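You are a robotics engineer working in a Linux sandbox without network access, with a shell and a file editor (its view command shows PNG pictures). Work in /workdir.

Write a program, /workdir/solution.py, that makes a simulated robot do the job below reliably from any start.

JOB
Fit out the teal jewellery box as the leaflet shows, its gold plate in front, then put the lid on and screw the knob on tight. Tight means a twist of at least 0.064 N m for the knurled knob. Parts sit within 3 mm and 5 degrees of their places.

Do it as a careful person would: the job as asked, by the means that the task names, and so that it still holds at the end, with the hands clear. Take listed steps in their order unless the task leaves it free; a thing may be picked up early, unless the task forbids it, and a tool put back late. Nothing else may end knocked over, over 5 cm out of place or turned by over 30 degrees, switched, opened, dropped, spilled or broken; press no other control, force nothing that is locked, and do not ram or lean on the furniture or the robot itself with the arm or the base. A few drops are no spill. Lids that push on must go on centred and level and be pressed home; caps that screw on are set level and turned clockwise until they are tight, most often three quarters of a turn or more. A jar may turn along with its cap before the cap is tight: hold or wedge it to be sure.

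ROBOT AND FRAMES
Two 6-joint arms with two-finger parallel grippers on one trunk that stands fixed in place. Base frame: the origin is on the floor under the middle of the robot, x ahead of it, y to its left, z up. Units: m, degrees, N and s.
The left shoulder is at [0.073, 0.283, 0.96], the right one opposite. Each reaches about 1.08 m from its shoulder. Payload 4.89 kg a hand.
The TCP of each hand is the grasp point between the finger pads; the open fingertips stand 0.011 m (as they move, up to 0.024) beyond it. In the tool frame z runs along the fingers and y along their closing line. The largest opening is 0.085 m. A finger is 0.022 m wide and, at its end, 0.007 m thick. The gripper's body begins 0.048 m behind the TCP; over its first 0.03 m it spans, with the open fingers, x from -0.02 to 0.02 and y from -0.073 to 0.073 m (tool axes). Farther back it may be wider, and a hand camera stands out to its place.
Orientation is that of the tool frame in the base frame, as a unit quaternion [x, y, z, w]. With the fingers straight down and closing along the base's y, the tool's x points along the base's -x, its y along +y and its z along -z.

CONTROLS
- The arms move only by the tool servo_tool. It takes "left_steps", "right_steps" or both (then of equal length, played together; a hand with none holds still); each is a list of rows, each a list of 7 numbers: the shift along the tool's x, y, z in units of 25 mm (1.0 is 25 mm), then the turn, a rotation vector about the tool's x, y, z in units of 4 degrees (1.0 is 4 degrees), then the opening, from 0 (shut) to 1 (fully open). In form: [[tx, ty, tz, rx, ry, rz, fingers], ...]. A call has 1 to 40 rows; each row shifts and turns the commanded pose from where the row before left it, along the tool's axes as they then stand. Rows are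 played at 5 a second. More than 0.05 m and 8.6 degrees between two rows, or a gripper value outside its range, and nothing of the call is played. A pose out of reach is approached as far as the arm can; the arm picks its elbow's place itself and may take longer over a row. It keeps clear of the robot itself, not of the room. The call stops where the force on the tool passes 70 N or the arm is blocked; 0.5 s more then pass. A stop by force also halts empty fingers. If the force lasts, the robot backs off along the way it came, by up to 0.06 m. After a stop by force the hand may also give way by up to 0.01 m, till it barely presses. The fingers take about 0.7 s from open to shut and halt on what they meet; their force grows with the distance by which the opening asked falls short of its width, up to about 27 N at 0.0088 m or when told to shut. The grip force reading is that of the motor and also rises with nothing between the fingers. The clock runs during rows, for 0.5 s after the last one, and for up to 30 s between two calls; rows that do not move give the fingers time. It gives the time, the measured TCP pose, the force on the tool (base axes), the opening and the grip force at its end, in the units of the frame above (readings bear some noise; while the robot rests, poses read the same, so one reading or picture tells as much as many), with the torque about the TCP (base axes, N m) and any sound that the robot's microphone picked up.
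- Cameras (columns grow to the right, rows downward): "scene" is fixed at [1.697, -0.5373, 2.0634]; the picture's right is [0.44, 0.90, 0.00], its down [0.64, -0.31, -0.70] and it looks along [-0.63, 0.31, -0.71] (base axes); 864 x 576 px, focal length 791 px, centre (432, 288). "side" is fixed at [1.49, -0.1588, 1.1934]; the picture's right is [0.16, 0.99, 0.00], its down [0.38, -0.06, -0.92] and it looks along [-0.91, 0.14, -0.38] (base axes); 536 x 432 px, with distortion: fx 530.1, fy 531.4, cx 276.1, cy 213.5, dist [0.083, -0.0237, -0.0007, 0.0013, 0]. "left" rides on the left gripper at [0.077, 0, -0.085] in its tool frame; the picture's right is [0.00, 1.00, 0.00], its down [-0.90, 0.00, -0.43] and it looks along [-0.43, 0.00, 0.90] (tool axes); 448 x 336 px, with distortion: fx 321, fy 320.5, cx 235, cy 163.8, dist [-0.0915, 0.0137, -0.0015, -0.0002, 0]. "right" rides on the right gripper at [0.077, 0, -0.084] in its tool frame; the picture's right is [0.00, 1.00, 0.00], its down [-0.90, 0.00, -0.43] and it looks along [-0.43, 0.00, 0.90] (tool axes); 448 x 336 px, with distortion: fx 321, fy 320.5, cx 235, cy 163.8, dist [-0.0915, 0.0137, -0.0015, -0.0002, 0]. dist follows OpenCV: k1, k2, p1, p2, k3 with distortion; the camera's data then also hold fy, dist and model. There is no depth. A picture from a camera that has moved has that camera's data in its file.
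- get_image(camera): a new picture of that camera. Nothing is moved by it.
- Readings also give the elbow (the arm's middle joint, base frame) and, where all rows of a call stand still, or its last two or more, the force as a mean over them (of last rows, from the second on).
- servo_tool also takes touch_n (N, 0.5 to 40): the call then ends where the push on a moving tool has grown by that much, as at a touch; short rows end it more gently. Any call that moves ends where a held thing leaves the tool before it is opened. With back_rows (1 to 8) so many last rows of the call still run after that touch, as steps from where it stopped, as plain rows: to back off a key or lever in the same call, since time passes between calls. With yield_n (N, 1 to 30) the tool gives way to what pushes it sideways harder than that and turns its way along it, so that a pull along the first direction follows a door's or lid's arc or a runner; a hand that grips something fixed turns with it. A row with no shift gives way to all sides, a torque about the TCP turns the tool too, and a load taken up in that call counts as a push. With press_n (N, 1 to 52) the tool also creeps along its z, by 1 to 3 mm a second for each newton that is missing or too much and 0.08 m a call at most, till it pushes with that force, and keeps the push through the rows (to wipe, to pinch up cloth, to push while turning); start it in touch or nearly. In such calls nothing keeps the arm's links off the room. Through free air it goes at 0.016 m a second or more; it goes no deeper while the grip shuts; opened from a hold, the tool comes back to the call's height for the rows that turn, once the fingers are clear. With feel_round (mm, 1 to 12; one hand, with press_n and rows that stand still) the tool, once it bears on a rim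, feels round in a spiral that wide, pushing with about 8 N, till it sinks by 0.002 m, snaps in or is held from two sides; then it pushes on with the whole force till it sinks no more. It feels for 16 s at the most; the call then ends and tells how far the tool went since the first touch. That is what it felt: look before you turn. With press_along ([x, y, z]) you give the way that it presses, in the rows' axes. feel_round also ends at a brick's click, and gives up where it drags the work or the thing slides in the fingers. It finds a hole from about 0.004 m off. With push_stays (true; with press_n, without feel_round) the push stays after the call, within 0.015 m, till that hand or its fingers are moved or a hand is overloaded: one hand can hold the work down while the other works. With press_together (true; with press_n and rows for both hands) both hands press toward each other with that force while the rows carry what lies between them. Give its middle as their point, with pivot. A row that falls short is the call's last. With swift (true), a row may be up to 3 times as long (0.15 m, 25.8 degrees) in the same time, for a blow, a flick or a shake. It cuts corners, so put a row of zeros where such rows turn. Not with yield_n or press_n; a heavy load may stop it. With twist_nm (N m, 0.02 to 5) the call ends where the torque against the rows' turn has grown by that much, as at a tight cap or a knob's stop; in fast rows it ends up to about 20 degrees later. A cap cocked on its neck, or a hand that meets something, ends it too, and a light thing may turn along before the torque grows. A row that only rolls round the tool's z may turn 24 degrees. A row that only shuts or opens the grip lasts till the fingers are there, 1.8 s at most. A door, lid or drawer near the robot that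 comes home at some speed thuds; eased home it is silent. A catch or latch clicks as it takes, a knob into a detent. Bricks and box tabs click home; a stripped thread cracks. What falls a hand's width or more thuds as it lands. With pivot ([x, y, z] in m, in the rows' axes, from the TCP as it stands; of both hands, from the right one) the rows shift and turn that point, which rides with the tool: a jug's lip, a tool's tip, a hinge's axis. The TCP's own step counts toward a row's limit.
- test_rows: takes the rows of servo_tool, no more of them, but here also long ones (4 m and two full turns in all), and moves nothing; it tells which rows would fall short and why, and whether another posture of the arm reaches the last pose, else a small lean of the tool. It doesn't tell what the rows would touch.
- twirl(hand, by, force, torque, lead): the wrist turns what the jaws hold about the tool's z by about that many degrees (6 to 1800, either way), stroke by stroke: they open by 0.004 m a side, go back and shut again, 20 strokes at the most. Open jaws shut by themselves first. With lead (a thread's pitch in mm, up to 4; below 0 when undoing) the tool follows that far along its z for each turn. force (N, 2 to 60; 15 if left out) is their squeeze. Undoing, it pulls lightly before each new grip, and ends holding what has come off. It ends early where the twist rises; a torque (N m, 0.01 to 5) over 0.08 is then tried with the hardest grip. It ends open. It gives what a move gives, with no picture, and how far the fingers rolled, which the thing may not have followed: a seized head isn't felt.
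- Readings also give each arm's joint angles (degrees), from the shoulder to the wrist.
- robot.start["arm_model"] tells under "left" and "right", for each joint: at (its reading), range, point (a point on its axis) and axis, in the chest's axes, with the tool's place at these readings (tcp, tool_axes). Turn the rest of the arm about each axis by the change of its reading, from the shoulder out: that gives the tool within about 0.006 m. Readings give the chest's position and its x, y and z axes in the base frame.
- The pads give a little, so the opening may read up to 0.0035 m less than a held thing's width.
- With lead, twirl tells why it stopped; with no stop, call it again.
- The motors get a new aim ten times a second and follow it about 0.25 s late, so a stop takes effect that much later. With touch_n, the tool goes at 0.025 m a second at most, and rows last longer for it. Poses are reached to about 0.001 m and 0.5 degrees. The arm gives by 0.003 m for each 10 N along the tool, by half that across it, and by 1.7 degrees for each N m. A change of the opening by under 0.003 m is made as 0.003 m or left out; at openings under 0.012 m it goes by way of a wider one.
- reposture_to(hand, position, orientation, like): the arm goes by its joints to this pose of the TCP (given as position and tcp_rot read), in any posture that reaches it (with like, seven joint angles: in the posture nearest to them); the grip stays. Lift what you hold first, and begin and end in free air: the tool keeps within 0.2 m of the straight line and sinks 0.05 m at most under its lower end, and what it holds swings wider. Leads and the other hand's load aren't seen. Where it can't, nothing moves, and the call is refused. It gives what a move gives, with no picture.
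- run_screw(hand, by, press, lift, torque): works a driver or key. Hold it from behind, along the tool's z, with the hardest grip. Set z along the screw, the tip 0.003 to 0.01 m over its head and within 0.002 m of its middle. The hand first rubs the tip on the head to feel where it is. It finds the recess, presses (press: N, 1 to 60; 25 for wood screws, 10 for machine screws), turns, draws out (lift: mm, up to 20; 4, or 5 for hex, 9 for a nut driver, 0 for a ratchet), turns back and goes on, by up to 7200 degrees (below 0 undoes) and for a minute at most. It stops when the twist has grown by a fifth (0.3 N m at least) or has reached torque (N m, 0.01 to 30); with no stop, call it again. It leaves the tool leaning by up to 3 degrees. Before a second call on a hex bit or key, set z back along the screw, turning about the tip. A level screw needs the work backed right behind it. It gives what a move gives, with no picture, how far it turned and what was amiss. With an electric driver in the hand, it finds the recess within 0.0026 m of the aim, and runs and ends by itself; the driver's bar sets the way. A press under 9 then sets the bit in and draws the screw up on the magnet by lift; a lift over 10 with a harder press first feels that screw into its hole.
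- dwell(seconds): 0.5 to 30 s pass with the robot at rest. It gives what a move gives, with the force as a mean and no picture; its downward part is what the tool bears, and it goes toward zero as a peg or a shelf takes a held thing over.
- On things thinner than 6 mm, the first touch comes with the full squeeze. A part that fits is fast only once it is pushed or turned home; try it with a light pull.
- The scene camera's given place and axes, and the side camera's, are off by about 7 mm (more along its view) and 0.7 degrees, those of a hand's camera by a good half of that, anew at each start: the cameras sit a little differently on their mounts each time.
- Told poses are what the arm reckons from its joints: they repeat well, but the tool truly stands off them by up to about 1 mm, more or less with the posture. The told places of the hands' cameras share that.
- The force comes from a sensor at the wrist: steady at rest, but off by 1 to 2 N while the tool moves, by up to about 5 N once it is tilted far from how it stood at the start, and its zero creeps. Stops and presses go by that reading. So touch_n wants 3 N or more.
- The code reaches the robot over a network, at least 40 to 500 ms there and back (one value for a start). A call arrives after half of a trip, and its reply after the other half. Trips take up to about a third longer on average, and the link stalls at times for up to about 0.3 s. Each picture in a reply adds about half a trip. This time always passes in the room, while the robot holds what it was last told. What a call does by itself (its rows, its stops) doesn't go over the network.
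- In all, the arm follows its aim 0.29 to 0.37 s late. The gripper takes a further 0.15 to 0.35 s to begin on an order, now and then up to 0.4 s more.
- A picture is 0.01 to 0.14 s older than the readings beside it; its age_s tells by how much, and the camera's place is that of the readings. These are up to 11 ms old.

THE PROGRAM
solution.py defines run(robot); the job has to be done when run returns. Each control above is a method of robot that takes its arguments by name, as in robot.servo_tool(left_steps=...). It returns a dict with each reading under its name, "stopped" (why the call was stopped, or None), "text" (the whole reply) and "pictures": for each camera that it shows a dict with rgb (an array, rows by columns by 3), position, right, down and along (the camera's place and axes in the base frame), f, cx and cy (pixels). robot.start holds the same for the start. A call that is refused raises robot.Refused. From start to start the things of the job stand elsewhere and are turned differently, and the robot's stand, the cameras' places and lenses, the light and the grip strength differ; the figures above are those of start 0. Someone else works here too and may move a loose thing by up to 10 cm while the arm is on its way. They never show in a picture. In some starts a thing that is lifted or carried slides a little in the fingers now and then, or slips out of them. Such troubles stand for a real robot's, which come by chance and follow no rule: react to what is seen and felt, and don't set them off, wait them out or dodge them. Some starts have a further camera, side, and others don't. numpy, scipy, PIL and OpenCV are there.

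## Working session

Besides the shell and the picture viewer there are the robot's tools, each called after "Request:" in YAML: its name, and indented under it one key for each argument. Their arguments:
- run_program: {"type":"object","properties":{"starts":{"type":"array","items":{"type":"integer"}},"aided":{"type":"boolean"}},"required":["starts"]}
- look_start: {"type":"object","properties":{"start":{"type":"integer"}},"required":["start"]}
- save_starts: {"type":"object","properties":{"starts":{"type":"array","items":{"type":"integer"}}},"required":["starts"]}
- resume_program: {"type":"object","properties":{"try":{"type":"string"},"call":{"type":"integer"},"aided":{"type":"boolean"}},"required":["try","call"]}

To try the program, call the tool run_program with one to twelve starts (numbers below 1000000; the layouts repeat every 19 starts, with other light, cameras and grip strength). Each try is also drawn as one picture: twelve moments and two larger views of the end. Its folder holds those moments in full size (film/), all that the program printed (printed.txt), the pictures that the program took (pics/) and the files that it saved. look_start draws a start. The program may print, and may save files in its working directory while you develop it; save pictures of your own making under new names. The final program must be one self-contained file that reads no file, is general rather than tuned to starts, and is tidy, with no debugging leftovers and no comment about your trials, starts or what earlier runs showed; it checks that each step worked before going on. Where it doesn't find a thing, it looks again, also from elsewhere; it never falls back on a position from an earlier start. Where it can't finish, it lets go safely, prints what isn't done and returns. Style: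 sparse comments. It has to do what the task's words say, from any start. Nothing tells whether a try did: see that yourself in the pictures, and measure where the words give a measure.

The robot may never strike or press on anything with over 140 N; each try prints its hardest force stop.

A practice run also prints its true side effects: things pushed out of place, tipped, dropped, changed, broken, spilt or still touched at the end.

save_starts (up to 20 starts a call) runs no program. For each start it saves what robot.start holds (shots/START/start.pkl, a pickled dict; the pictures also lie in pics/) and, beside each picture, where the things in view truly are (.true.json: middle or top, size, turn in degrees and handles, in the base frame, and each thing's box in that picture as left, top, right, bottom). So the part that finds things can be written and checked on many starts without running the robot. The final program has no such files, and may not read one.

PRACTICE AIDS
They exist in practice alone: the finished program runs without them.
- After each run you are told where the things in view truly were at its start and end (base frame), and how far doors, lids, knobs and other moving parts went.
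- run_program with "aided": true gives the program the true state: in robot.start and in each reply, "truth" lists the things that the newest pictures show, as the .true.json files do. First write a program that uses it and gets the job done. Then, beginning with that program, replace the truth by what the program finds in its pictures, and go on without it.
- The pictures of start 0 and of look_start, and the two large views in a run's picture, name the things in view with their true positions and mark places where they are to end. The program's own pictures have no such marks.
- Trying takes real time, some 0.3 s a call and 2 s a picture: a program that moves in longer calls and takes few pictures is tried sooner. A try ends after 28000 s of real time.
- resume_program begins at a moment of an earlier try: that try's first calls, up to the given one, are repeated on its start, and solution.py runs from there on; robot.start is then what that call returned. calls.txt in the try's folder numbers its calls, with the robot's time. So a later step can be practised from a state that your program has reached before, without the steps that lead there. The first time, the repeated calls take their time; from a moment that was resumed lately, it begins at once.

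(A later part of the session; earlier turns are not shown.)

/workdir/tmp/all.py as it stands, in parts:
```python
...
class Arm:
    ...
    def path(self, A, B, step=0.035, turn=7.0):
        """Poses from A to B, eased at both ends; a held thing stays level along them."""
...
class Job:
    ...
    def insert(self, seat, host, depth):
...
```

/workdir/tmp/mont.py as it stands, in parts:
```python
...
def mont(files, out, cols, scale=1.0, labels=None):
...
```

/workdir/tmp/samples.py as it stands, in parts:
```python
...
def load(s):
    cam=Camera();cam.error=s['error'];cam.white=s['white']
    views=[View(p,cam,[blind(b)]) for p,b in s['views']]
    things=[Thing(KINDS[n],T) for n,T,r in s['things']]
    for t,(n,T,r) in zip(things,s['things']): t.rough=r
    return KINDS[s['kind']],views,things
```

```bash
cd /workdir; cat src/d_arm.py src/e_job.py; cat tmp/hook.py
```

```text
# ---------------------------------------------------------------- the arm

FULL_OPENING = 0.085


class Failed(Exception):
    pass


def tip_reach(width):
    """How far the fingertips stand beyond the TCP."""
    return 0.0242 - 0.0133 * (max(width, 0) / FULL_OPENING) ** 2.6


def finger_blocks(width):
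    tip, y = tip_reach(width) / MM, width / MM / 2
    return [np.array(block(*sizes, 0, side * (y + sizes[1] / 2))) * MM for side in (-1, 1)
            for sizes in ((22, 7, tip - 18, tip), (22, 15, tip - 42, tip - 18), (36, 32, tip - 65, tip - 42))]


def hand_points(width):
    """Points all over the fingers, the gripper's body, the camera and the wrist."""
    rest = [block(40, 146, -78, -48), block(60, 50, -115, -68, x=72), block(84, 84, -290, -78)]
    points = []
    for solid, count in [(s, 3) for s in finger_blocks(width)] + [(np.array(s) * MM, 5) for s in rest]:
        points += grid(*np.linspace(solid.min(0), solid.max(0), count).T)
    return np.array(points)


def heading(T):
    """The tool's turn about the vertical, and the lean that remains."""
    x, y, z, w = Rotation.from_matrix(T[:3, :3] @ DOWN).as_quat()
    yaw = wrap(np.degrees(2 * np.arctan2(z, w)))
    return yaw, rot_vec(rz(-yaw) @ T[:3, :3] @ DOWN)


class Arm:
    def __init__(self, robot, side):
        self.robot, self.side = robot, side
        self.reading = robot.start
        self.aim = self.pose
        self.opening = min(self.width, FULL_OPENING)
        model = robot.start["arm_model"][side]
        real = [i for i, axis in enumerate(model["axis"]) if np.any(axis)]
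        self.chest = pose(robot.start["chest position"], np.array(robot.start["chest axes"]).T)
        self.rest, self.limits, self.pivots, self.axes = (
            np.array(model[key], float)[real] for key in ("at", "range", "point", "axis"))
        self.axes /= np.linalg.norm(self.axes, axis=1)[:, None]
        self.rest_tool = pose(model["tcp"], Rotation.from_matrix(np.array(model["tool_axes"]).T).as_matrix())

    def read(self, name):
        return self.reading[f"{self.side}_{name}"]

    @property
    def pose(self):
        return pose(self.read("position"), Rotation.from_quat(self.read("tcp_rot")).as_matrix())

    @property
    def width(self):
        return self.read("grip_width")

    @property
    def force(self):
        return np.array(self.read("ft_force"))

    def joints_for(self, T):
        """Joint angles for that tool pose in the arm's present kind of posture, or None."""
        goal = inv(self.chest) @ T
        q = self.rest.copy()
        for _ in range(40):
            moved, columns = np.eye(4), []
            for axis, pivot, angle in zip(self.axes, self.pivots, np.radians(q - self.rest)):
                columns.append((moved[:3, :3] @ axis, apply(moved, pivot)))
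                R = rot(axis * angle)
                moved = moved @ pose(pivot - R @ pivot, R)
            tool = moved @ self.rest_tool
            miss = np.concatenate([goal[:3, 3] - tool[:3, 3], rot_vec(goal[:3, :3] @ tool[:3, :3].T)])
            if np.abs(miss).max() < 3e-4:
                q[-1] = wrap(q[-1])
                return q
            axes, pivots = np.array(columns).transpose(1, 0, 2)
            J = np.vstack([np.cross(axes, tool[:3, 3] - pivots).T, axes.T])
            step = np.degrees(J.T @ np.linalg.solve(J @ J.T + 1e-5 * np.eye(6), miss))
            step[:-1] *= min(1, 20 / (np.abs(step[:-1]).max() + 1e-9))
            q += step
            q[:-1] = np.clip(q[:-1], *self.limits[:-1].T)
        return None

    def reaches(self, T, margin=10):
        q = self.joints_for(T)
        room = np.array([5, 5, margin, 5, 5, 3])
        return q is not None and bool(((q > self.limits[:, 0] + room) & (q < self.limits[:, 1] - room)).all())

    def wound(self, T):
        """The tool's heading, counted the way that the wrist can get there."""
        yaw, q = heading(T)[0], self.joints_for(T)
        about = 30 if q is None else q[0] * self.axes[0, 2] + q[-1] * np.sign(self.axes[-1, 2])
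        return about + wrap(yaw - about)

    def path(self, A, B, step=0.035, turn=7.0):
        """Poses from A to B, eased at both ends; a held thing stays level along them."""
        (yaw_a, lean_a), (yaw_b, lean_b) = heading(A), heading(B)
        if abs(wrap(yaw_b - yaw_a)) > 20:
            yaw_a, yaw_b = self.wound(A), self.wound(B)
        else:
            yaw_b = yaw_a + wrap(yaw_b - yaw_a)
        angle = abs(yaw_b - yaw_a) + np.degrees(np.linalg.norm(lean_b - lean_a))
        count = int(np.ceil(max(gap(A, B)[0] / step, angle / turn, 1e-3)))
        weights = np.ones(count) if count < 3 else np.array([0.3, 0.7] + [1] * (count - 2) + [0.7, 0.3])
        return [pose(A[:3, 3] * (1 - s) + B[:3, 3] * s,
                     rz(yaw_a * (1 - s) + yaw_b * s) @ rot(lean_a * (1 - s) + lean_b * s) @ DOWN)
                for s in np.cumsum(weights) / weights.sum()]

    def play(self, rows, **options):
        """Plays the rows with the present opening; False if they were stopped."""
        rows = [[*map(float, row), float(self.opening / FULL_OPENING)] for row in rows]
        for first in range(0, len(rows), 40):
            self.reading = self.robot.servo_tool(**{f"{self.side}_steps": rows[first:first + 40]}, **options)
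            if self.reading["stopped"]:
                return False
        return True

    def move(self, *targets, step=0.035, **options):
        """Goes through the targets; what the joints' play leaves over is taken out by the next move."""
        poses = [self.aim]
        for T in targets:
            poses += self.path(poses[-1], T, step)
        steps = [inv(A) @ B for A, B in zip(poses, poses[1:])]
        rows = [[*(D[:3, 3] / 0.025), *(np.degrees(rot_vec(D[:3, :3])) / 4)] for D in steps]
        done = self.play(rows + [[0] * 6], **options)
        miss = inv(targets[-1]) @ self.pose
        done = done and np.linalg.norm(miss[:3, 3]) < 5 * MM
        self.aim = nudge(targets[-1], 0.6 * np.append(miss[:3, 3], rot_vec(miss[:3, :3]))) if done else self.pose
        return done

    def feel(self, T, newtons):
        """Goes slowly toward T and ends at a push of that size; False then."""
        return self.move(T, step=0.003, touch_n=float(newtons))

    def grip(self, width):
        self.opening = float(np.clip(width, 0, FULL_OPENING))
        self.play([[0] * 6] * 2)


# ---------------------------------------------------------------- the job

LOOSE_KINDS = {LID: 1, RACK: 1, RING_PAD: 2, PILLOW: 1, EARRING_PAD: 1, KNOB: 1}
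DIVIDERS = (LONG_DIVIDER, SHORT_DIVIDER)


class Mishap(Exception):
    """A step went wrong in a way that another look and another try may mend."""


class Grip:
    """The tool's pose on a thing: turned about the vertical, then leaning about the closing line."""

    def __init__(self, kind, turn, lean):
        self.width, self.opening, self.low, offset = np.array(HOLDS[kind][0]) * MM
        self.lean = lean
        R, side = ry(lean) @ DOWN, -1 if lean > 0 else 1
        corner = np.array([-offset - side * np.interp(abs(lean), (0, 20), (0.011, 0.003)), 0, self.low])
        self.tool = pose(R=rz(turn)) @ pose(corner - R @ [side * 0.011, 0, tip_reach(self.width)], R)


def backed(T, distance):
    return T @ pose((0, 0, -distance))


class Job:
    def __init__(self, robot):
        self.robot = robot
        self.arm = Arm(robot, "right")
        self.camera = Camera()
        self.mount = inv(self.arm.pose) @ View(robot.start["pictures"]["right"], self.camera).told
        self.table = TABLE_GUESS
        self.things = []
        self.box = None
        self.load = None
        self.held = None
        self.fitted = []

    # ---- looking

    def picture(self):
        blind = [apply(self.arm.pose, solid) for solid in finger_blocks(self.arm.width)]
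        return View(self.robot.get_image(camera="right")["pictures"]["right"], self.camera, blind)

    def viewpoint(self, point, distance, yaw, tilt=0.0):
        """A tool pose that has the point in the picture's middle, leaning outward as far as the reach needs."""
        base = apply(self.arm.chest, self.arm.pivots[0])
        outward = (point - base)[:2] / np.linalg.norm((point - base)[:2])
        for lean in range(0, 45, 5):
            R = rot(np.radians(lean) * np.array([outward[1], -outward[0], 0])) @ rz(yaw) @ ry(-tilt) @ DOWN
            T = pose(point - R @ (self.mount[:3, 3] + distance * self.mount[:3, 2]), R)
            T = raised(T, max(0, self.table + 0.075 - apply(T, hand_points(FULL_OPENING))[:, 2].min()))
            if self.arm.reaches(T):
                return T
        return None

    def look(self, point, distance, yaw, tilt=0.0):
        T = self.viewpoint(np.asarray(point, float), distance, yaw, tilt)
        if T is None:
            return None
        self.travel(T)
        return self.picture()

    def park_left_arm(self):
        left = Arm(self.robot, "left")
        high = raised(left.pose, max(0.05, self.table + 0.42 - left.pose[2, 3]))
        base = apply(left.chest, left.pivots[0])
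        if not left.move(high, pose((base[0] + 0.3, base[1] + 0.2, high[2, 3]), DOWN)):
            raise Failed("the left arm could not be parked")

    def sweep(self, shift=0.0):
        views = []
        for x, y in ((0.42, -0.1), (0.42, 0.1), (0.65, 0.12), (0.65, -0.1), (0.87, -0.1), (0.87, 0.12)):
            views.append(self.look((x + shift, y + shift / 2, self.table), 0.45, 15, -10))
        return [view for view in views if view]

    def survey(self):
        views = self.sweep()
        self.camera.white = np.median([view.table_colour() for view in views], axis=0)
        for view in views:
            view.balance()
        found = [entry for view in views for entry in detect(view, BOX, self.table, 2, (0.02, 0.02, 0.03, 0, 0, 0.5))]
        T = max(found, key=lambda entry: entry[0])[1]
        middle = apply(T, UP * RIM)
        side = 90 + wrap(yaw_of(T), 180)
        close = [self.look(middle + rz(yaw) @ [ahead, 0, 0], distance, yaw, tilt) for yaw, tilt, distance, ahead in (
            (-40, 0, 0.25, 0), (20, 22, 0.23, 0), (side, 8, 0.23, 0.01), (90, -12, 0.26, -0.02), (160, 0, 0.25, 0))]
        close = [view for view in close if view]
        T, share = calibrate(close + [view for view in views if in_sight(view, BOX, T) > 0.7], self.camera, T)
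        self.table = T[2, 3]
        self.box = Thing(BOX, T)
        self.things = [self.box]
        for kind, count in LOOSE_KINDS.items():
            self.things += [Thing(kind, U) for U in self.gather(views, kind)[:count]]
        if plate_in_front(views + close, T, [thing.solid for thing in self.things[1:]]) < 0:
            self.box.pose = T @ pose(R=rz(180))
        rack = self.all(RACK)[0]
        for kind, y in zip((SHORT_DIVIDER, SHORT_DIVIDER, LONG_DIVIDER), GROOVES):
            self.things.append(Thing(kind, rack.pose @ pose(np.array([0, y, GROOVE_FLOOR]) * MM)))

    def all(self, kind):
        return [thing for thing in self.things if thing.kind is kind]

    def gather(self, views, kind):
        """Poses of all things of that kind in the pictures, the surest first."""
        found = sorted((entry for view in views for entry in detect(view, kind, self.table)), key=lambda e: -e[0])
        tried, sure = [], []
        for _, T in found:
            if all(gap(T, U)[0] > 0.6 * kind.size[1] for U in tried):
                seeing = [view for view in views if in_sight(view, kind, T) > 0.7]
                tried.append(T)
                if seeing:
                    sure.append(best_turn(seeing, kind, T))
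        return [T for score, T in sorted(sure, key=lambda e: -e[0]) if score > 0.4]

    def refit(self, thing, view):
        hidden = [other.solid for other in self.things if other is self.load or thing is self.box and other in self.fitted and other.kind not in DIVIDERS]
        T, share = fit([view], thing.kind.model, thing.pose, (0.003, 0.003, 0, 0, 0, 0.03), hidden=hidden)
        note('   refit', thing.kind.name, _fmt(inv(thing.pose) @ T), round(share, 2), round(likeness([view], thing.kind, T, hidden), 2))
        if (share if thing is self.box else likeness([view], thing.kind, T, hidden)) < 0.4:
            raise Mishap(f"the {thing.kind.name} is not where it was")
        thing.pose = T

    # ---- moving

    def lifted(self, T):
        """T, raised till the hand and its load are above everything on the table."""
        points = hand_points(self.arm.opening)
        if self.load:
            points = np.vstack([points, apply(self.held, self.load.kind.corners)])
        tops = [thing.solid[:, 2].max() for thing in self.things if thing is not self.load]
        return raised(T, max(0, max(tops, default=self.table + 0.04) + 0.025 - apply(T, points)[:, 2].min()))

    def travel(self, T):
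        """Up, across and down to T; the hand turns on the way, or first or last where the reach is short."""
        A, B = self.lifted(self.arm.aim), self.lifted(T)
        routes = [[B], [self.lifted(pose(B[:3, 3], A[:3, :3])), B], [self.lifted(pose(A[:3, 3], B[:3, :3])), B]]

        def faults(route):
            poses = [U for leg in zip([A] + route, route) for U in self.arm.path(*leg, 0.06, 15)]
            return sum(not self.arm.reaches(U, 3) for U in poses)

        route = next((route for route in routes if not faults(route)), None) or min(routes, key=faults)
        if not self.arm.move(A, *route, T):
            raise Mishap("the arm was stopped on its way")

    def strain(self, T, opening, apart):
        """How awkward that tool pose is; infinite where it is out of reach or the hand would touch something."""
        points = apply(T, hand_points(opening))
        others = [thing for thing in self.things if thing not in apart]
        room = min(thing.distance(points).min() for thing in others)
        if room < 2 * MM or points[:, 2].min() < self.table + 2 * MM:
            return np.inf
        if not (self.arm.reaches(T, 6) and self.arm.reaches(raised(backed(T, 0.01), 0.04), 4)):
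            return np.inf
        leaflet = self.fence + 0.3 * (points[:, 2] - self.table) - points[:, 1]
        return max(0, 1 - room / 0.012) * 30 + max(0, 0.01 - leaflet.min()) * 1000

    def plan(self, thing, goals, host):
        """The best grip that takes the thing to one of the goals, and that goal; None if there is none."""
        best, best_cost = None, np.inf
        for lean in (0, 10, -10, 20, -20, 30, -30, 38, -38, 45, -45, 52, -52):
            for turn in HOLDS[thing.kind][1]:
                grip = Grip(thing.kind, turn, lean)
                start = thing.pose @ grip.tool
                cost = abs(lean) + 0.02 * abs(wrap(heading(start)[0] - 70))
                if cost < best_cost:
                    cost += self.strain(start, grip.opening, [thing] + self.all(RACK) * (thing.kind in DIVIDERS))
                for goal in goals:
                    if cost < best_cost:
                        end = raised(goal, self.shortfall(thing, grip, host)) @ grip.tool
                        apart = [thing, host] + [t for t in self.fitted if t.kind in DIVIDERS]
                        total = cost + self.strain(end, grip.width + 0.007, apart)
                        total += 0.02 * abs(wrap(heading(end)[0] - 70))
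                        if total < best_cost:
                            best, best_cost = (grip, goal), total
        note('   plan', best and (best[0].lean, round(heading(thing.pose @ best[0].tool)[0]), round(heading(best[1] @ best[0].tool)[0])), round(best_cost, 1))
        return best

    def shortfall(self, thing, grip, host):
        """How far above its seat a pad is let go, so that the fingers stay above the box's rim."""
        if host is self.box and thing.kind not in (*DIVIDERS, LID, KNOB):
            return RIM + 1.5 * MM - FLOOR - grip.low
        return 0.0

    # ---- handling

    def pick(self, thing, grip):
        arm = self.arm
        arm.opening = grip.opening
        self.travel(backed(thing.pose @ grip.tool, 0.05))
        self.refit(thing, self.picture())
        T = thing.pose @ grip.tool
        arm.move(backed(T, 0.028))
        if not arm.feel(T, 6):
            raise Mishap(f"the fingers met something at the {thing.kind.name}")
        held = inv(arm.pose) @ thing.pose
        arm.grip(0)
        if abs(arm.width - grip.width) > 2.5 * MM:
            raise Mishap(f"the {thing.kind.name} is not in the grip")
        held[1, 3] = 0
        self.load, self.held, self.grip = thing, held, grip
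        self.check_load(self.picture())
        arm.move(raised(arm.aim, 0.015), self.lifted(arm.aim))
        self.check_load(self.picture())

    def check_load(self, view):
        thing = self.load
        if abs(self.arm.width - self.grip.width) > 2.5 * MM:
            raise Mishap(f"the {thing.kind.name} has slipped out")
        closing = np.abs(self.held[1, :3])
        freedom = np.concatenate([0.003 * (1 - closing) + 0.0003, 0.05 * closing + 0.004])
        if thing.kind is LID:
            freedom = (0.002, 0.002, 0.002, 0.02, 0.02, 0.05)
        T, share = fit([view], thing.kind.model, self.arm.pose @ self.held, freedom, (20, 14, 10, 6, 4, 2.5, 2.5))
        note('   load', _fmt(inv(self.arm.pose @ self.held) @ T), round(share, 2))
        if thing.kind not in DIVIDERS and share > 0.5 and (thing.kind is LID or gap(T, self.arm.pose @ self.held)[0] > 1.5 * MM):
            self.held = inv(self.arm.pose) @ T
        thing.pose = self.arm.pose @ self.held

    def release(self):
        self.arm.grip(self.grip.width + 0.007)
        self.load.pose = self.arm.pose @ self.held
        self.load = None

    def level_on_rim(self, seat):
        """Sets the divider on the nearest wall, which levels it in the fingers and tells how deep it sits in them."""
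        x, y = (0, -57.5 * MM) if self.load.kind is LONG_DIVIDER else (np.sign(seat[0, 3]) * 85.5 * MM, 0)
        T = self.box.pose @ pose((x, y, RIM), seat[:3, :3]) @ inv(self.held)
        self.arm.move(raised(T, 0.012))
        if self.arm.feel(raised(T, -0.005), 7):
            raise Mishap("the box's rim was not felt")
        slid = self.arm.pose[2, 3] - T[2, 3]
        note('   slid %.1f' % (slid * 1000))
        self.held = inv(raised(T, slid)) @ T @ self.held
        self.arm.move(raised(T, slid + 0.012))

    def slot_in(self, goal):
        """Dips one end of the divider in, slides it against the wall and then levels and lowers it."""
        arm, half = self.arm, self.load.kind.size[0] / 2
        end = np.sign(self.held[0, 0])
        depth = RIM - FLOOR

        def tool(dip, slide, height):
            corner = pose((end * half, 0, 0))
            tilt = pose((end * slide, 0, height), ry(end * np.degrees(dip / (2 * half))))
            return goal @ corner @ tilt @ inv(corner) @ inv(self.held)

        def tell(tag, ok):
            note('   ', tag, ok, _fmt(inv(goal) @ arm.pose @ self.held), arm.force)

        arm.move(tool(0.009, -0.002, depth + 0.006))
        arm.move(tool(0.009, -0.002, depth + 0.003))
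        tell('dip', arm.feel(tool(0.009, -0.002, depth - 0.0045), 10))
        tell('slide', arm.move(tool(0.009, 0.0018, depth - 0.0045), step=0.002))
        tell('level', arm.feel(tool(0, 0.0014, depth - 0.005), 5))
        tell('lower', arm.feel(tool(0, 0.001, -0.002), 6))

    def peck_in(self, goal, depth, end):
        arm = self.arm
        arm.move(raised(goal, depth + 0.006) @ inv(self.held))
        for x, y in [(0, 0), (1, 0), (-1, 0), (0, 1), (0, -1), (1, 1), (-1, -1), (1, -1), (-1, 1)]:
            T = goal @ pose((x * MM, y * MM, 0)) @ inv(self.held)
            arm.move(raised(T, depth + 0.003))
            arm.feel(raised(T, end - 0.002 * (end == 0)), 5)
            above = arm.pose[2, 3] - T[2, 3]
            note('   peck', x, y, 'above %.1f' % (above * 1000), _fmt(inv(goal) @ arm.pose @ self.held))
            if above < depth - 0.004:
                return
        raise Mishap(f"the {self.load.kind.name} does not go in")

    def insert(self, seat, host, depth):
        thing = self.load
        self.travel(raised(host.pose @ seat, depth + 0.012) @ inv(self.held))
        view = self.picture()
        self.check_load(view)
        if thing.kind is not LID:
            self.refit(host, view)
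        goal = host.pose @ seat
        if thing.kind in DIVIDERS:
            self.level_on_rim(seat)
            self.slot_in(goal)
        else:
            self.peck_in(goal, depth, self.shortfall(thing, self.grip, host))
        self.release()
        thing.pose = goal

    def press_home(self, thing):
        arm = self.arm
        top = pose(apply(thing.pose, UP * (thing.kind.size[2] + tip_reach(0))), rz(heading(arm.aim)[0]) @ DOWN)
        arm.move(raised(arm.aim, 0.035))
        arm.opening = 0.0
        arm.move(raised(top, 0.02))
        arm.feel(raised(top, -0.005), 8)
        note('   press %.1f' % ((arm.pose[2, 3] - top[2, 3]) * 1000))
        arm.move(raised(top, 0.03))

    def find(self, thing):
        arm = self.arm
        if self.load:
            if arm.width > self.grip.width - 2.5 * MM:
                raise Failed("still held")
            self.load = None
        arm.move(raised(arm.aim, 0.06))
        arm.opening = FULL_OPENING
        if thing.kind in DIVIDERS:
            self.look(arm.aim[:3, 3] * (1, 1, 0) + UP * self.table, 0.3, 20)
            raise Failed("divider lost")
        known = [other.pose for other in self.all(thing.kind) if other is not thing]
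        found = [T for T in self.gather(self.sweep(), thing.kind) if all(gap(T, U)[0] > 0.03 for U in known)]
        if not found:
            raise Failed("not found")
        thing.pose = found[0]

    def install(self, thing, seat):
        for _ in range(5):
            note('=====', thing.kind.name, _fmt(thing.pose))
            try:
                seats = [seat @ pose(R=rz(turn)) for turn in range(0, 360, max(thing.kind.period, 90))]
                grip, goal = self.plan(thing, [self.box.pose @ S for S in seats], self.box)
                self.pick(thing, grip)
                if thing.kind is KNOB:
                    return self.screw()
                self.insert(inv(self.box.pose) @ goal, self.box, RIM - seat[2, 3])
                self.fitted.append(thing)
                if thing.kind is not LID:
                    self.press_home(thing)
                else:
                    self.arm.move(raised(self.arm.aim, 0.05))
                return
            except Mishap as error:
                note('MISHAP', error)
                self.find(thing)

    def twist(self):
        readings = []
        for _ in range(2):
            self.arm.play([[0] * 6])
            readings.append(self.arm.read("moment")[2])
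        return np.mean(readings)

    def screw(self):
        arm, lid = self.arm, self.all(LID)[0]
        base = apply(arm.chest, arm.pivots[0])
        start = rz(np.degrees(np.arctan2(*(lid.pose[:3, 3] - base)[1::-1])) + 110) @ DOWN
        goal = pose(apply(lid.pose, UP * BOSS_TOP), start @ self.held[:3, :3])
        self.travel(raised(goal, 0.017) @ inv(self.held))
        view = self.picture()
        self.check_load(view)
        self.refit(lid, view)
        goal[:3, 3] = apply(lid.pose, UP * BOSS_TOP)
        arm.move(raised(goal, 0.014) @ inv(self.held))
        arm.feel(raised(goal, -0.004) @ inv(self.held), 4)
        note('knob at', _fmt(inv(lid.pose) @ arm.pose @ self.held))
        T = pose(goal[:3, 3] + UP * (tip_reach(0.024) + 0.0055), start)
        still = [[0] * 6] * 2
        for stroke in range(14):
            zero = self.twist()
            if not arm.play([[0, 0, 0, 0, 0, 1.5]] * 40, press_n=4.0, twist_nm=0.07):
                for _ in range(8):
                    arm.play(still + [[0, 0, 0, 0, 0, 0.5]] * 2 + still, press_n=5.0)
                    if arm.read("moment")[2] > zero + 0.12:
                        break
            arm.aim = arm.pose
            twist = self.twist()
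            arm.grip(0.036)
            twist -= self.twist()
            note('   stroke', stroke, 'twist %.3f' % twist)
            if twist > 0.09:
                break
            arm.move(T, T)
            arm.grip(0)
            if abs(arm.width - 0.0245) > 0.002:
                raise Failed("knob fell")
        arm.grip(0.036)
        knob, self.load = self.load, None
        knob.pose = goal
        arm.move(raised(arm.aim, 0.01))
        self.press_home(knob)

    def fit_out(self):
        self.fence = max(thing.solid[:, 1].max() for thing in self.things) + 0.035
        places = [(LONG_DIVIDER, 0, 0, 0), (SHORT_DIVIDER, -0.5, 0, 90), (SHORT_DIVIDER, 0.5, 0, 90),
                  (RING_PAD, -1, 0.5, 0), (RING_PAD, -1, -0.5, 0), (PILLOW, 0, -0.5, 0), (EARRING_PAD, 1, 0.5, 0)]
        for kind, x, y, turn in places:
            thing = next(thing for thing in self.all(kind) if thing not in self.fitted)
            self.install(thing, pose((x * CELL, y * CELL, FLOOR), rz(turn)))
        self.install(self.all(LID)[0], pose(UP * LEDGE))
        self.install(self.all(KNOB)[0], pose(UP * (LEDGE + BOSS_TOP)))


def run(robot):
    job = Job(robot)
    job.park_left_arm()
    job.survey()
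    job.fit_out()

import pickle as _pk, traceback as _tb, time as _time
_LOG=[];_VIEWS=[];_txt=open('dev.txt','w')
def note(*a):
    print(*a,file=_txt);_txt.flush()
def _fmt(T): return '(%.1f %.1f %.1f | %s)'%(*(T[:3,3]*1000),' '.join('%.1f'%v for v in Rotation.from_matrix(T[:3,:3]).as_euler('xyz',degrees=True)))
class _R:
    def __init__(s,r): s.r=r;s.start=r.start;s.Refused=r.Refused;s.n=0
    def __getattr__(s,k):
        f=getattr(s.r,k)
        def g(**a):
            o=f(**a);s.n+=1
            _LOG.append((k,a,o))
            if k=='get_image': note(f'#{s.n} pic',a['camera'])
            elif k!='test_rows':
                h='left' if 'left_steps' in a or a.get('hand')=='left' else 'right'
                opt={x:y for x,y in a.items() if not x.endswith('steps')}
                extra=[l for l in o['text'].split('\n') if not l.startswith(('left_','right_','chest','time_s','right joints','left joints'))]
                note(f'#{s.n} t={o["time_s"]} {h[0]} {k[:5]} n={len(a.get(h+"_steps",[]))}',opt or '',o[h+'_position'],'F',o[h+'_ft_force'],'M',o[h+'_moment'],'w',o[h+'_grip_width'],o[h+'_grasp_force'],' | '.join(extra)[:300])
            if 'truth' in o: _track(s,o)
            return o
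        return g
_last={}
def _track(s,o):
    seen={}
    for t in o['truth']:
        seen[t['name']]=i=seen.get(t['name'],0)+1
        key=(t['name'],i);c=np.array(t['centre']);now=(c,t.get('yaw',0),t.get('tilt',0))
        old=_last.get(key)
        if old is not None and (np.abs(old[0]-c).max()>0.0015 or abs(wrap(old[1]-now[1]))>1.5 or abs(old[2]-now[2])>1.5):
            rel=''
            if 'right_position' in o:
                P=pose(o['right_position'],Rotation.from_quat(o['right_tcp_rot']).as_matrix());q=apply(inv(P),c)*1000
                if np.linalg.norm(q)<70: rel='in tool %s'%np.round(q)
            note('      T',*key,t['centre'],now[1],'tilt',now[2],rel);_last[key]=now
        if old is None: _last[key]=now
_run=run
def run(robot):
    r=_R(robot);t0=_time.process_time()
    try: _dev(r) if '_dev' in globals() else _run(r)
    except Exception: print(_tb.format_exc()[-1500:]);note(_tb.format_exc())
    finally:
        note('cpu',_time.process_time()-t0)
        _pk.dump((robot.start,_LOG),open('log.pkl','wb'))
```

```bash
cd /workdir; cat tmp/dev.py tmp/replay.py tmp/samples.py tmp/t_rec.py tmp/t_one.py tmp/x_data.py tmp/x_stat.py; ls runs | tail -30; du -sh runs; df -h . | tail -1
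```

```text
import sys,pickle,glob
sys.path.insert(0,'/workdir/tmp')
from mont import mont
src=''.join(open(f).read() for f in sorted(glob.glob('/workdir/src/*.py')))
exec(compile(src,'/workdir/tmp/all.py','exec')); open('/workdir/tmp/all.py','w').write(src)
def draw(view,model,T,hidden=(),k=2,im=None,reach=3):
    if im is None: im=cv2.resize(view.raw.astype(np.uint8),None,fx=k,fy=k,interpolation=cv2.INTER_CUBIC)
    m=Marks(view,model,T,reach,hidden)
    for uv,a in zip(m.uv,m.agreement()):
        cv2.circle(im,tuple(np.round(((uv+0.5)*k-0.5)*4).astype(int)),4,(0,255,0) if a>0.5 else (255,0,0),-1,cv2.LINE_AA,2)
    return im
exec(open('/workdir/tmp/dev.py').read())
def note(*a): print(*a)
def _fmt(T): return '(%.1f %.1f %.1f | %s)'%(*(T[:3,3]*1000),' '.join('%.1f'%v for v in Rotation.from_matrix(T[:3,:3]).as_euler('xyz',degrees=True)))
class Replay:
    class Refused(Exception): pass
    def __init__(s,run):
        s.start,s.log=pickle.load(open(f'/workdir/runs/{run}/log.pkl','rb'));s.i=0
    def __getattr__(s,k):
        def g(**a):
            kk,aa,o=s.log[s.i];s.i+=1
            assert kk==k,(s.i,kk,k)
            return o
        return g
exec(open('/workdir/tmp/replay.py').read())
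KINDS={k.name:k for k in (BOX,LID,RACK,LONG_DIVIDER,SHORT_DIVIDER,RING_PAD,PILLOW,EARRING_PAD,KNOB)}
SAMPLES=[]
for f in sorted(glob.glob('/workdir/runs/*/samples.pkl')):
    for i,s in enumerate(pickle.load(open(f,'rb'))):
        s['id']=f.split('/')[-2]+'.%d'%i;SAMPLES.append(s)
def blind(b):
    if isinstance(b[0],Solid): return b[0]
    c=np.array(b[0]);ax=np.array([c[4]-c[0],c[2]-c[0],c[1]-c[0]]);ax/=np.linalg.norm(ax,axis=1)[:,None]
    T=pose(c[0],ax.T);return Solid(bounds([apply(inv(T),x)/MM for x in b]),T)
def load(s):
    cam=Camera();cam.error=s['error'];cam.white=s['white']
    views=[View(p,cam,[blind(b)]) for p,b in s['views']]
    things=[Thing(KINDS[n],T) for n,T,r in s['things']]
    for t,(n,T,r) in zip(things,s['things']): t.rough=r
    return KINDS[s['kind']],views,things
exec(open('/workdir/tmp/samples.py').read())
import time
sel=sys.argv[1:];ims=[];lab=[]
for s in SAMPLES:
    if sel and not any(x in s['id']+s['kind'] for x in sel): continue
    kind,views,things=load(s);t0=time.time()
    known=[t for t in things if np.linalg.norm(t.centre-s['spot'])<0.3]
    score,T=recognise(views,kind,s['spot'],s['table'],known)
    tr=s['truth'][0] if s['truth'] else None
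    if T is None: print(s['id'],s['kind'],'NONE');ims.append(views[1].raw.astype(np.uint8));lab.append(s['id']);continue
    c=apply(T,UP*(0.0235 if kind is LID else kind.size[2]/2))
    print(s['id'],s['kind'],'%.2f'%score,'err',np.round((c-tr['centre'])*1000) if tr else None,'tilt %.0f'%np.degrees(np.arccos(T[2,2])),tr and tr.get('tilt'),'%.1fs'%(time.time()-t0))
    im=draw(views[1],kind.model,T,known,1);ims.append(im);lab.append(s['id'])
mont(ims,'/workdir/tmp/a.png',5,0.85,lab)
exec(open('/workdir/tmp/samples.py').read())
ims=[]
for i in sys.argv[1:]:
    s=[x for x in SAMPLES if x['id']==i][0]
    kind,views,things=load(s)
    known=[t for t in things if np.linalg.norm(t.centre-s['spot'])<0.3]
    score,T=recognise(views,kind,s['spot'],s['table'],known)
    print(i,score,_fmt(T))
    if kind in DIVIDERS: print([round(agreement(views,kind.notches,turned(kind,T,R),known),2) for R in (np.eye(3),rx(180))])
    else:
        for g in colour_guesses(views,kind,s['spot'],s['table'],known): print('  seed',np.round((apply(g[0],kind.middle)-s['truth'][0]['centre'])*1000),[round(np.degrees(np.arccos(U[2,2]))) for U in g])
    for v in views:
        u,w=v.project(apply(T,kind.middle)).astype(int);r=60 if kind in DIVIDERS else 45
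        im=draw(v,kind.model,T,known,3);m=cv2.resize(v.mask(kind.colour),None,fx=3,fy=3)
        im[...,2]=np.where(cv2.morphologyEx(m,cv2.MORPH_GRADIENT,np.ones((2,2)))>0.2,255,im[...,2])
        im=np.pad(im,((3*r,3*r),(3*r,3*r),(0,0)));ims.append(im[3*w:3*(w+2*r),3*u:3*(u+2*r)])
mont(ims,'/workdir/tmp/a.png',4,1)
NAMES={LID:'teal box lid',KNOB:'knurled knob'}
_S=[]
def _dev(robot):
    job=Job(robot);job.park_left_arm();job.survey();arm=job.arm
    job.fence = max(thing.solid[:, 1].max() for thing in job.things) + 0.035
    rng=np.random.default_rng(int(job.box.pose[0,3]*1e6))
    def truths(kind):
        o=robot.get_image(camera='scene')
        return [t for t in o['truth'] if t['name']==NAMES.get(kind,kind.name)]
    def drop(thing,seat,f,tilt=0):
        note('=====',thing.kind.name)
        seats=[seat@pose(R=rz(t)) for t in range(0,360,max(thing.kind.period,90))]
        grip,goal=job.plan(thing,[job.box.pose@S for S in seats],job.box)
        try: job.pick(thing,grip)
        except Mishap as e: note('MISHAP',e);job.load=None;arm.move(raised(arm.aim,0.08));return
        A=arm.aim;B=job.lifted(goal@inv(job.held))
        B=pose(B[:3,3]+np.append(rng.normal(0,0.012,2),0),B[:3,:3])
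        ps=arm.path(A,B,0.02);k=max(1,int(f*len(ps)))
        E=ps[k-1]
        if tilt:
            E=raised(E,0.01)@pose(R=ry(tilt)); arm.move(E)
        else: arm.move(E)
        p=apply(arm.pose@job.held,UP*thing.kind.size[2]/2)
        arm.grip(0.085);job.load=None
        arm.move(raised(arm.aim,0.07))
        views=[];p[2]=job.table+0.02
        def look(p,yaw):
            v=job.look(p,0.27,yaw)
            if v is None: return []
            o=_LOG[-1][2];views.append((o['pictures']['right'],v.blind))
            return [t for t in o['truth'] if t['name']==NAMES.get(thing.kind,thing.kind.name)]
        c=look(p,-100)
        others=[apply(o.pose,UP*o.kind.size[2]/2) for o in job.all(thing.kind) if o is not thing]
        pickt=lambda c:[t for t in c if all(np.linalg.norm(k-t['centre'])>0.012 for k in others)]
        t=pickt(c)
        if t: p[:2]=np.array(t[0]['centre'][:2])+rng.normal(0,0.012,2)
        for yaw in (-10,80,170): t=pickt(look(p,yaw)) or t
        note('SAMPLE',t)
        _S.append(dict(kind=thing.kind.name,views=views,error=job.camera.error,white=job.camera.white,table=job.table,spot=p,truth=t,fence=job.fence,
            things=[(o.kind.name,o.pose,getattr(o,'rough',False)) for o in job.things if o is not thing]))
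        _pk.dump(_S,open('samples.pkl','wb'))
        if t: thing.pose=pose(np.array(t[0]['centre'])-UP*thing.kind.size[2]/2,rz(t[0].get('yaw',0)))
        thing.rough=True
        print(thing.kind.name,[(x['centre'][2],x.get('tilt')) for x in t],end='; ')
    places = [(LONG_DIVIDER, 0, 0, 0), (SHORT_DIVIDER, -0.5, 0, 90), (SHORT_DIVIDER, 0.5, 0, 90),
              (RING_PAD, -1, 0.5, 0), (RING_PAD, -1, -0.5, 0), (PILLOW, 0, -0.5, 0), (EARRING_PAD, 1, 0.5, 0)]
    seats=[pose((x*CELL,y*CELL,FLOOR),rz(t)) for k,x,y,t in places]
    ts=[]
    for k,*_ in places: ts.append(next(t for t in job.all(k) if t not in ts))
    lid,knob=job.all(LID)[0],job.all(KNOB)[0]
    mode=SCRIPT(job)
    U=rng.uniform
    if mode=='A':
        drop(ts[1],seats[1],U(0.1,0.25));drop(ts[0],seats[0],U(0.7,0.95));drop(ts[2],seats[2],U(0.4,0.6))
        drop(knob,pose(UP*0.06),0.2,50)
        for i in (3,5,6): drop(ts[i],seats[i],0.15,rng.choice([-50,50]))
    if mode=='B':
        drop(ts[0],seats[0],U(0.1,0.3));drop(ts[1],seats[1],U(0.85,1.0));drop(ts[2],seats[2],U(0.5,0.7))
        for i in (3,5,6): drop(ts[i],seats[i],U(0.6,0.8),0)
        drop(knob,pose(UP*0.06),0.5,0)
    if mode=='C':
        job.install(ts[0],seats[0]);drop(ts[1],seats[1],U(0.8,1.0));drop(ts[2],seats[2],U(0.2,0.4))
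        drop(lid,pose(UP*LEDGE),U(0.3,0.6));drop(knob,pose(UP*0.06),U(0.8,1.0),0)
    if mode=='D':
        for i in range(3): job.install(ts[i],seats[i])
        for i in (3,6,5,4): drop(ts[i],seats[i],U(0.75,1.0),0)
        drop(knob,pose(UP*0.06),0.3,-50)
        drop(lid,pose(UP*LEDGE),U(0.5,0.7))
def SCRIPT(job):
    p=job.box.pose[:2,3]
    table={'A':[(0.648,0.017),(0.616,0.037)],'B':[(0.602,0.058),(0.62,0.015)],'C':[(0.666,0.125),(0.628,0.073)],'D':[(0.614,0.106),(0.668,0.023)]}
    return min((np.linalg.norm(p-q),k) for k,v in table.items() for q in v)[1]
NAMES={LID:'teal box lid',KNOB:'knurled knob'}
def _find(self,thing):
    arm=self.arm
    if self.load:
        if arm.width > self.grip.width - 2.5 * MM:
            print('still held',thing.kind.name);raise SystemExit
        self.load=None
    arm.move(raised(arm.aim,0.06));arm.opening=FULL_OPENING
    def truth():
        o=self.robot.get_image(camera='scene')
        c=[t for t in o['truth'] if t['name']==NAMES.get(thing.kind,thing.kind.name)]
        known=[apply(o.pose,UP*o.kind.size[2]/2) for o in self.all(thing.kind) if o is not thing]
        return [t for t in c if all(np.linalg.norm(k-t['centre'])>0.01 for k in known)]
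    self.look((0.35,-0.2,self.table),0.4,20)
    c=truth()
    note('LOST',c)
    print('lost',thing.kind.name,[(t['centre'],t.get('tilt')) for t in c])
    p=c[0]['centre'] if c else thing.pose[:3,3]
    for yaw,tilt in ((-40,0),(20,20),(90,0),(160,0)): self.look(p,0.28,yaw,tilt)
    if not c or thing.kind in DIVIDERS or c[0].get('tilt',0)>5: raise SystemExit
    t=c[0];thing.pose=pose(t['centre'][:2]+[t['foot_top_z'][0]],rz(t.get('yaw',0)))
Job.find=_find
def _dev(robot):
    try: _run(robot)
    except SystemExit: pass
009_start0
010_start0
011_start0
012_start0
013_start0
013_start1
013_start2
013_start3
014_start3
015_start3
016_start3
017_start3
018_start4
018_start5
018_start6
018_start7
019_start10
019_start11
019_start12
019_start13
019_start8
019_start9
020_start10
020_start11
020_start12
020_start3
020_start4
020_start5
020_start7
020_start8
1.3G	runs
/dev/vda        252G  2.9G   79G   4% /
```

View /workdir/start0/pics/000_scene.png

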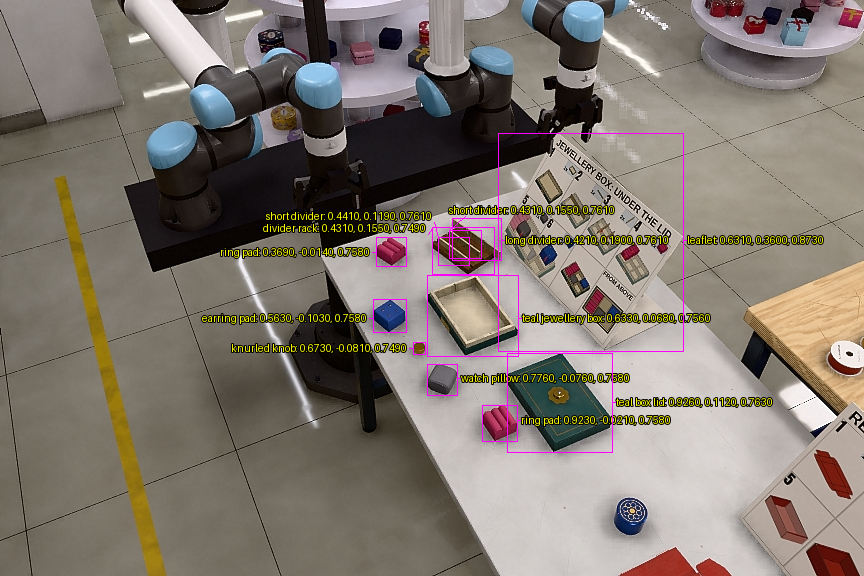

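```bash
cd /workdir; cat tmp/mont.py; ls shots/1 shots/1/pics; cat > tmp/leaf.py <<'E'
import sys,json,glob,cv2,numpy as np
sys.path.insert(0,'/workdir/tmp')
from mont import mont
from PIL import Image
ims=[];lab=[]
for n in list(range(0,14))+[15,16,17,18]+[20,25]:
    f=glob.glob(f'/workdir/shots/{n}/pics/*scene.png')[0]
    t=json.load(open(f.replace('.png','.true.json')))
    t=t if isinstance(t,list) else t.get('things',t)
    l=[x for x in t if x['name']=='leaflet'][0]
    k=[k for k in l if 'box' in k][0]
    a,b,c,d=[int(v) for v in l[k]]
    im=np.array(Image.open(f).convert('RGB'))[max(b,0):d,max(a,0):c]
    ims.append(cv2.resize(im,(380,400),interpolation=cv2.INTER_CUBIC));lab.append(str(n))
mont(ims,'/workdir/tmp/a.png',5,1,lab)
E
python3 tmp/leaf.py
```

```text
import sys, numpy as np
from PIL import Image, ImageDraw
def mont(files, out, cols, scale=1.0, labels=None):
    ims=[Image.open(f).convert('RGB') if isinstance(f,str) else Image.fromarray(f) for f in files]
    ims=[i.resize((int(i.width*scale),int(i.height*scale)),Image.LANCZOS) for i in ims]
    w=max(i.width for i in ims);h=max(i.height for i in ims)
    rows=(len(ims)+cols-1)//cols
    M=Image.new('RGB',(w*cols,h*rows))
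    for k,i in enumerate(ims):
        M.paste(i,((k%cols)*w,(k//cols)*h))
        if labels: ImageDraw.Draw(M).text(((k%cols)*w+3,(k//cols)*h+3),str(labels[k]),fill=(255,0,0))
    M.save(out)
shots/1:
pics
start.pkl

shots/1/pics:
000_left.json
000_left.png
000_left.true.json
000_right.json
000_right.png
000_right.true.json
000_scene.json
000_scene.png
000_scene.true.json
000_side.json
000_side.png
000_side.true.json
```

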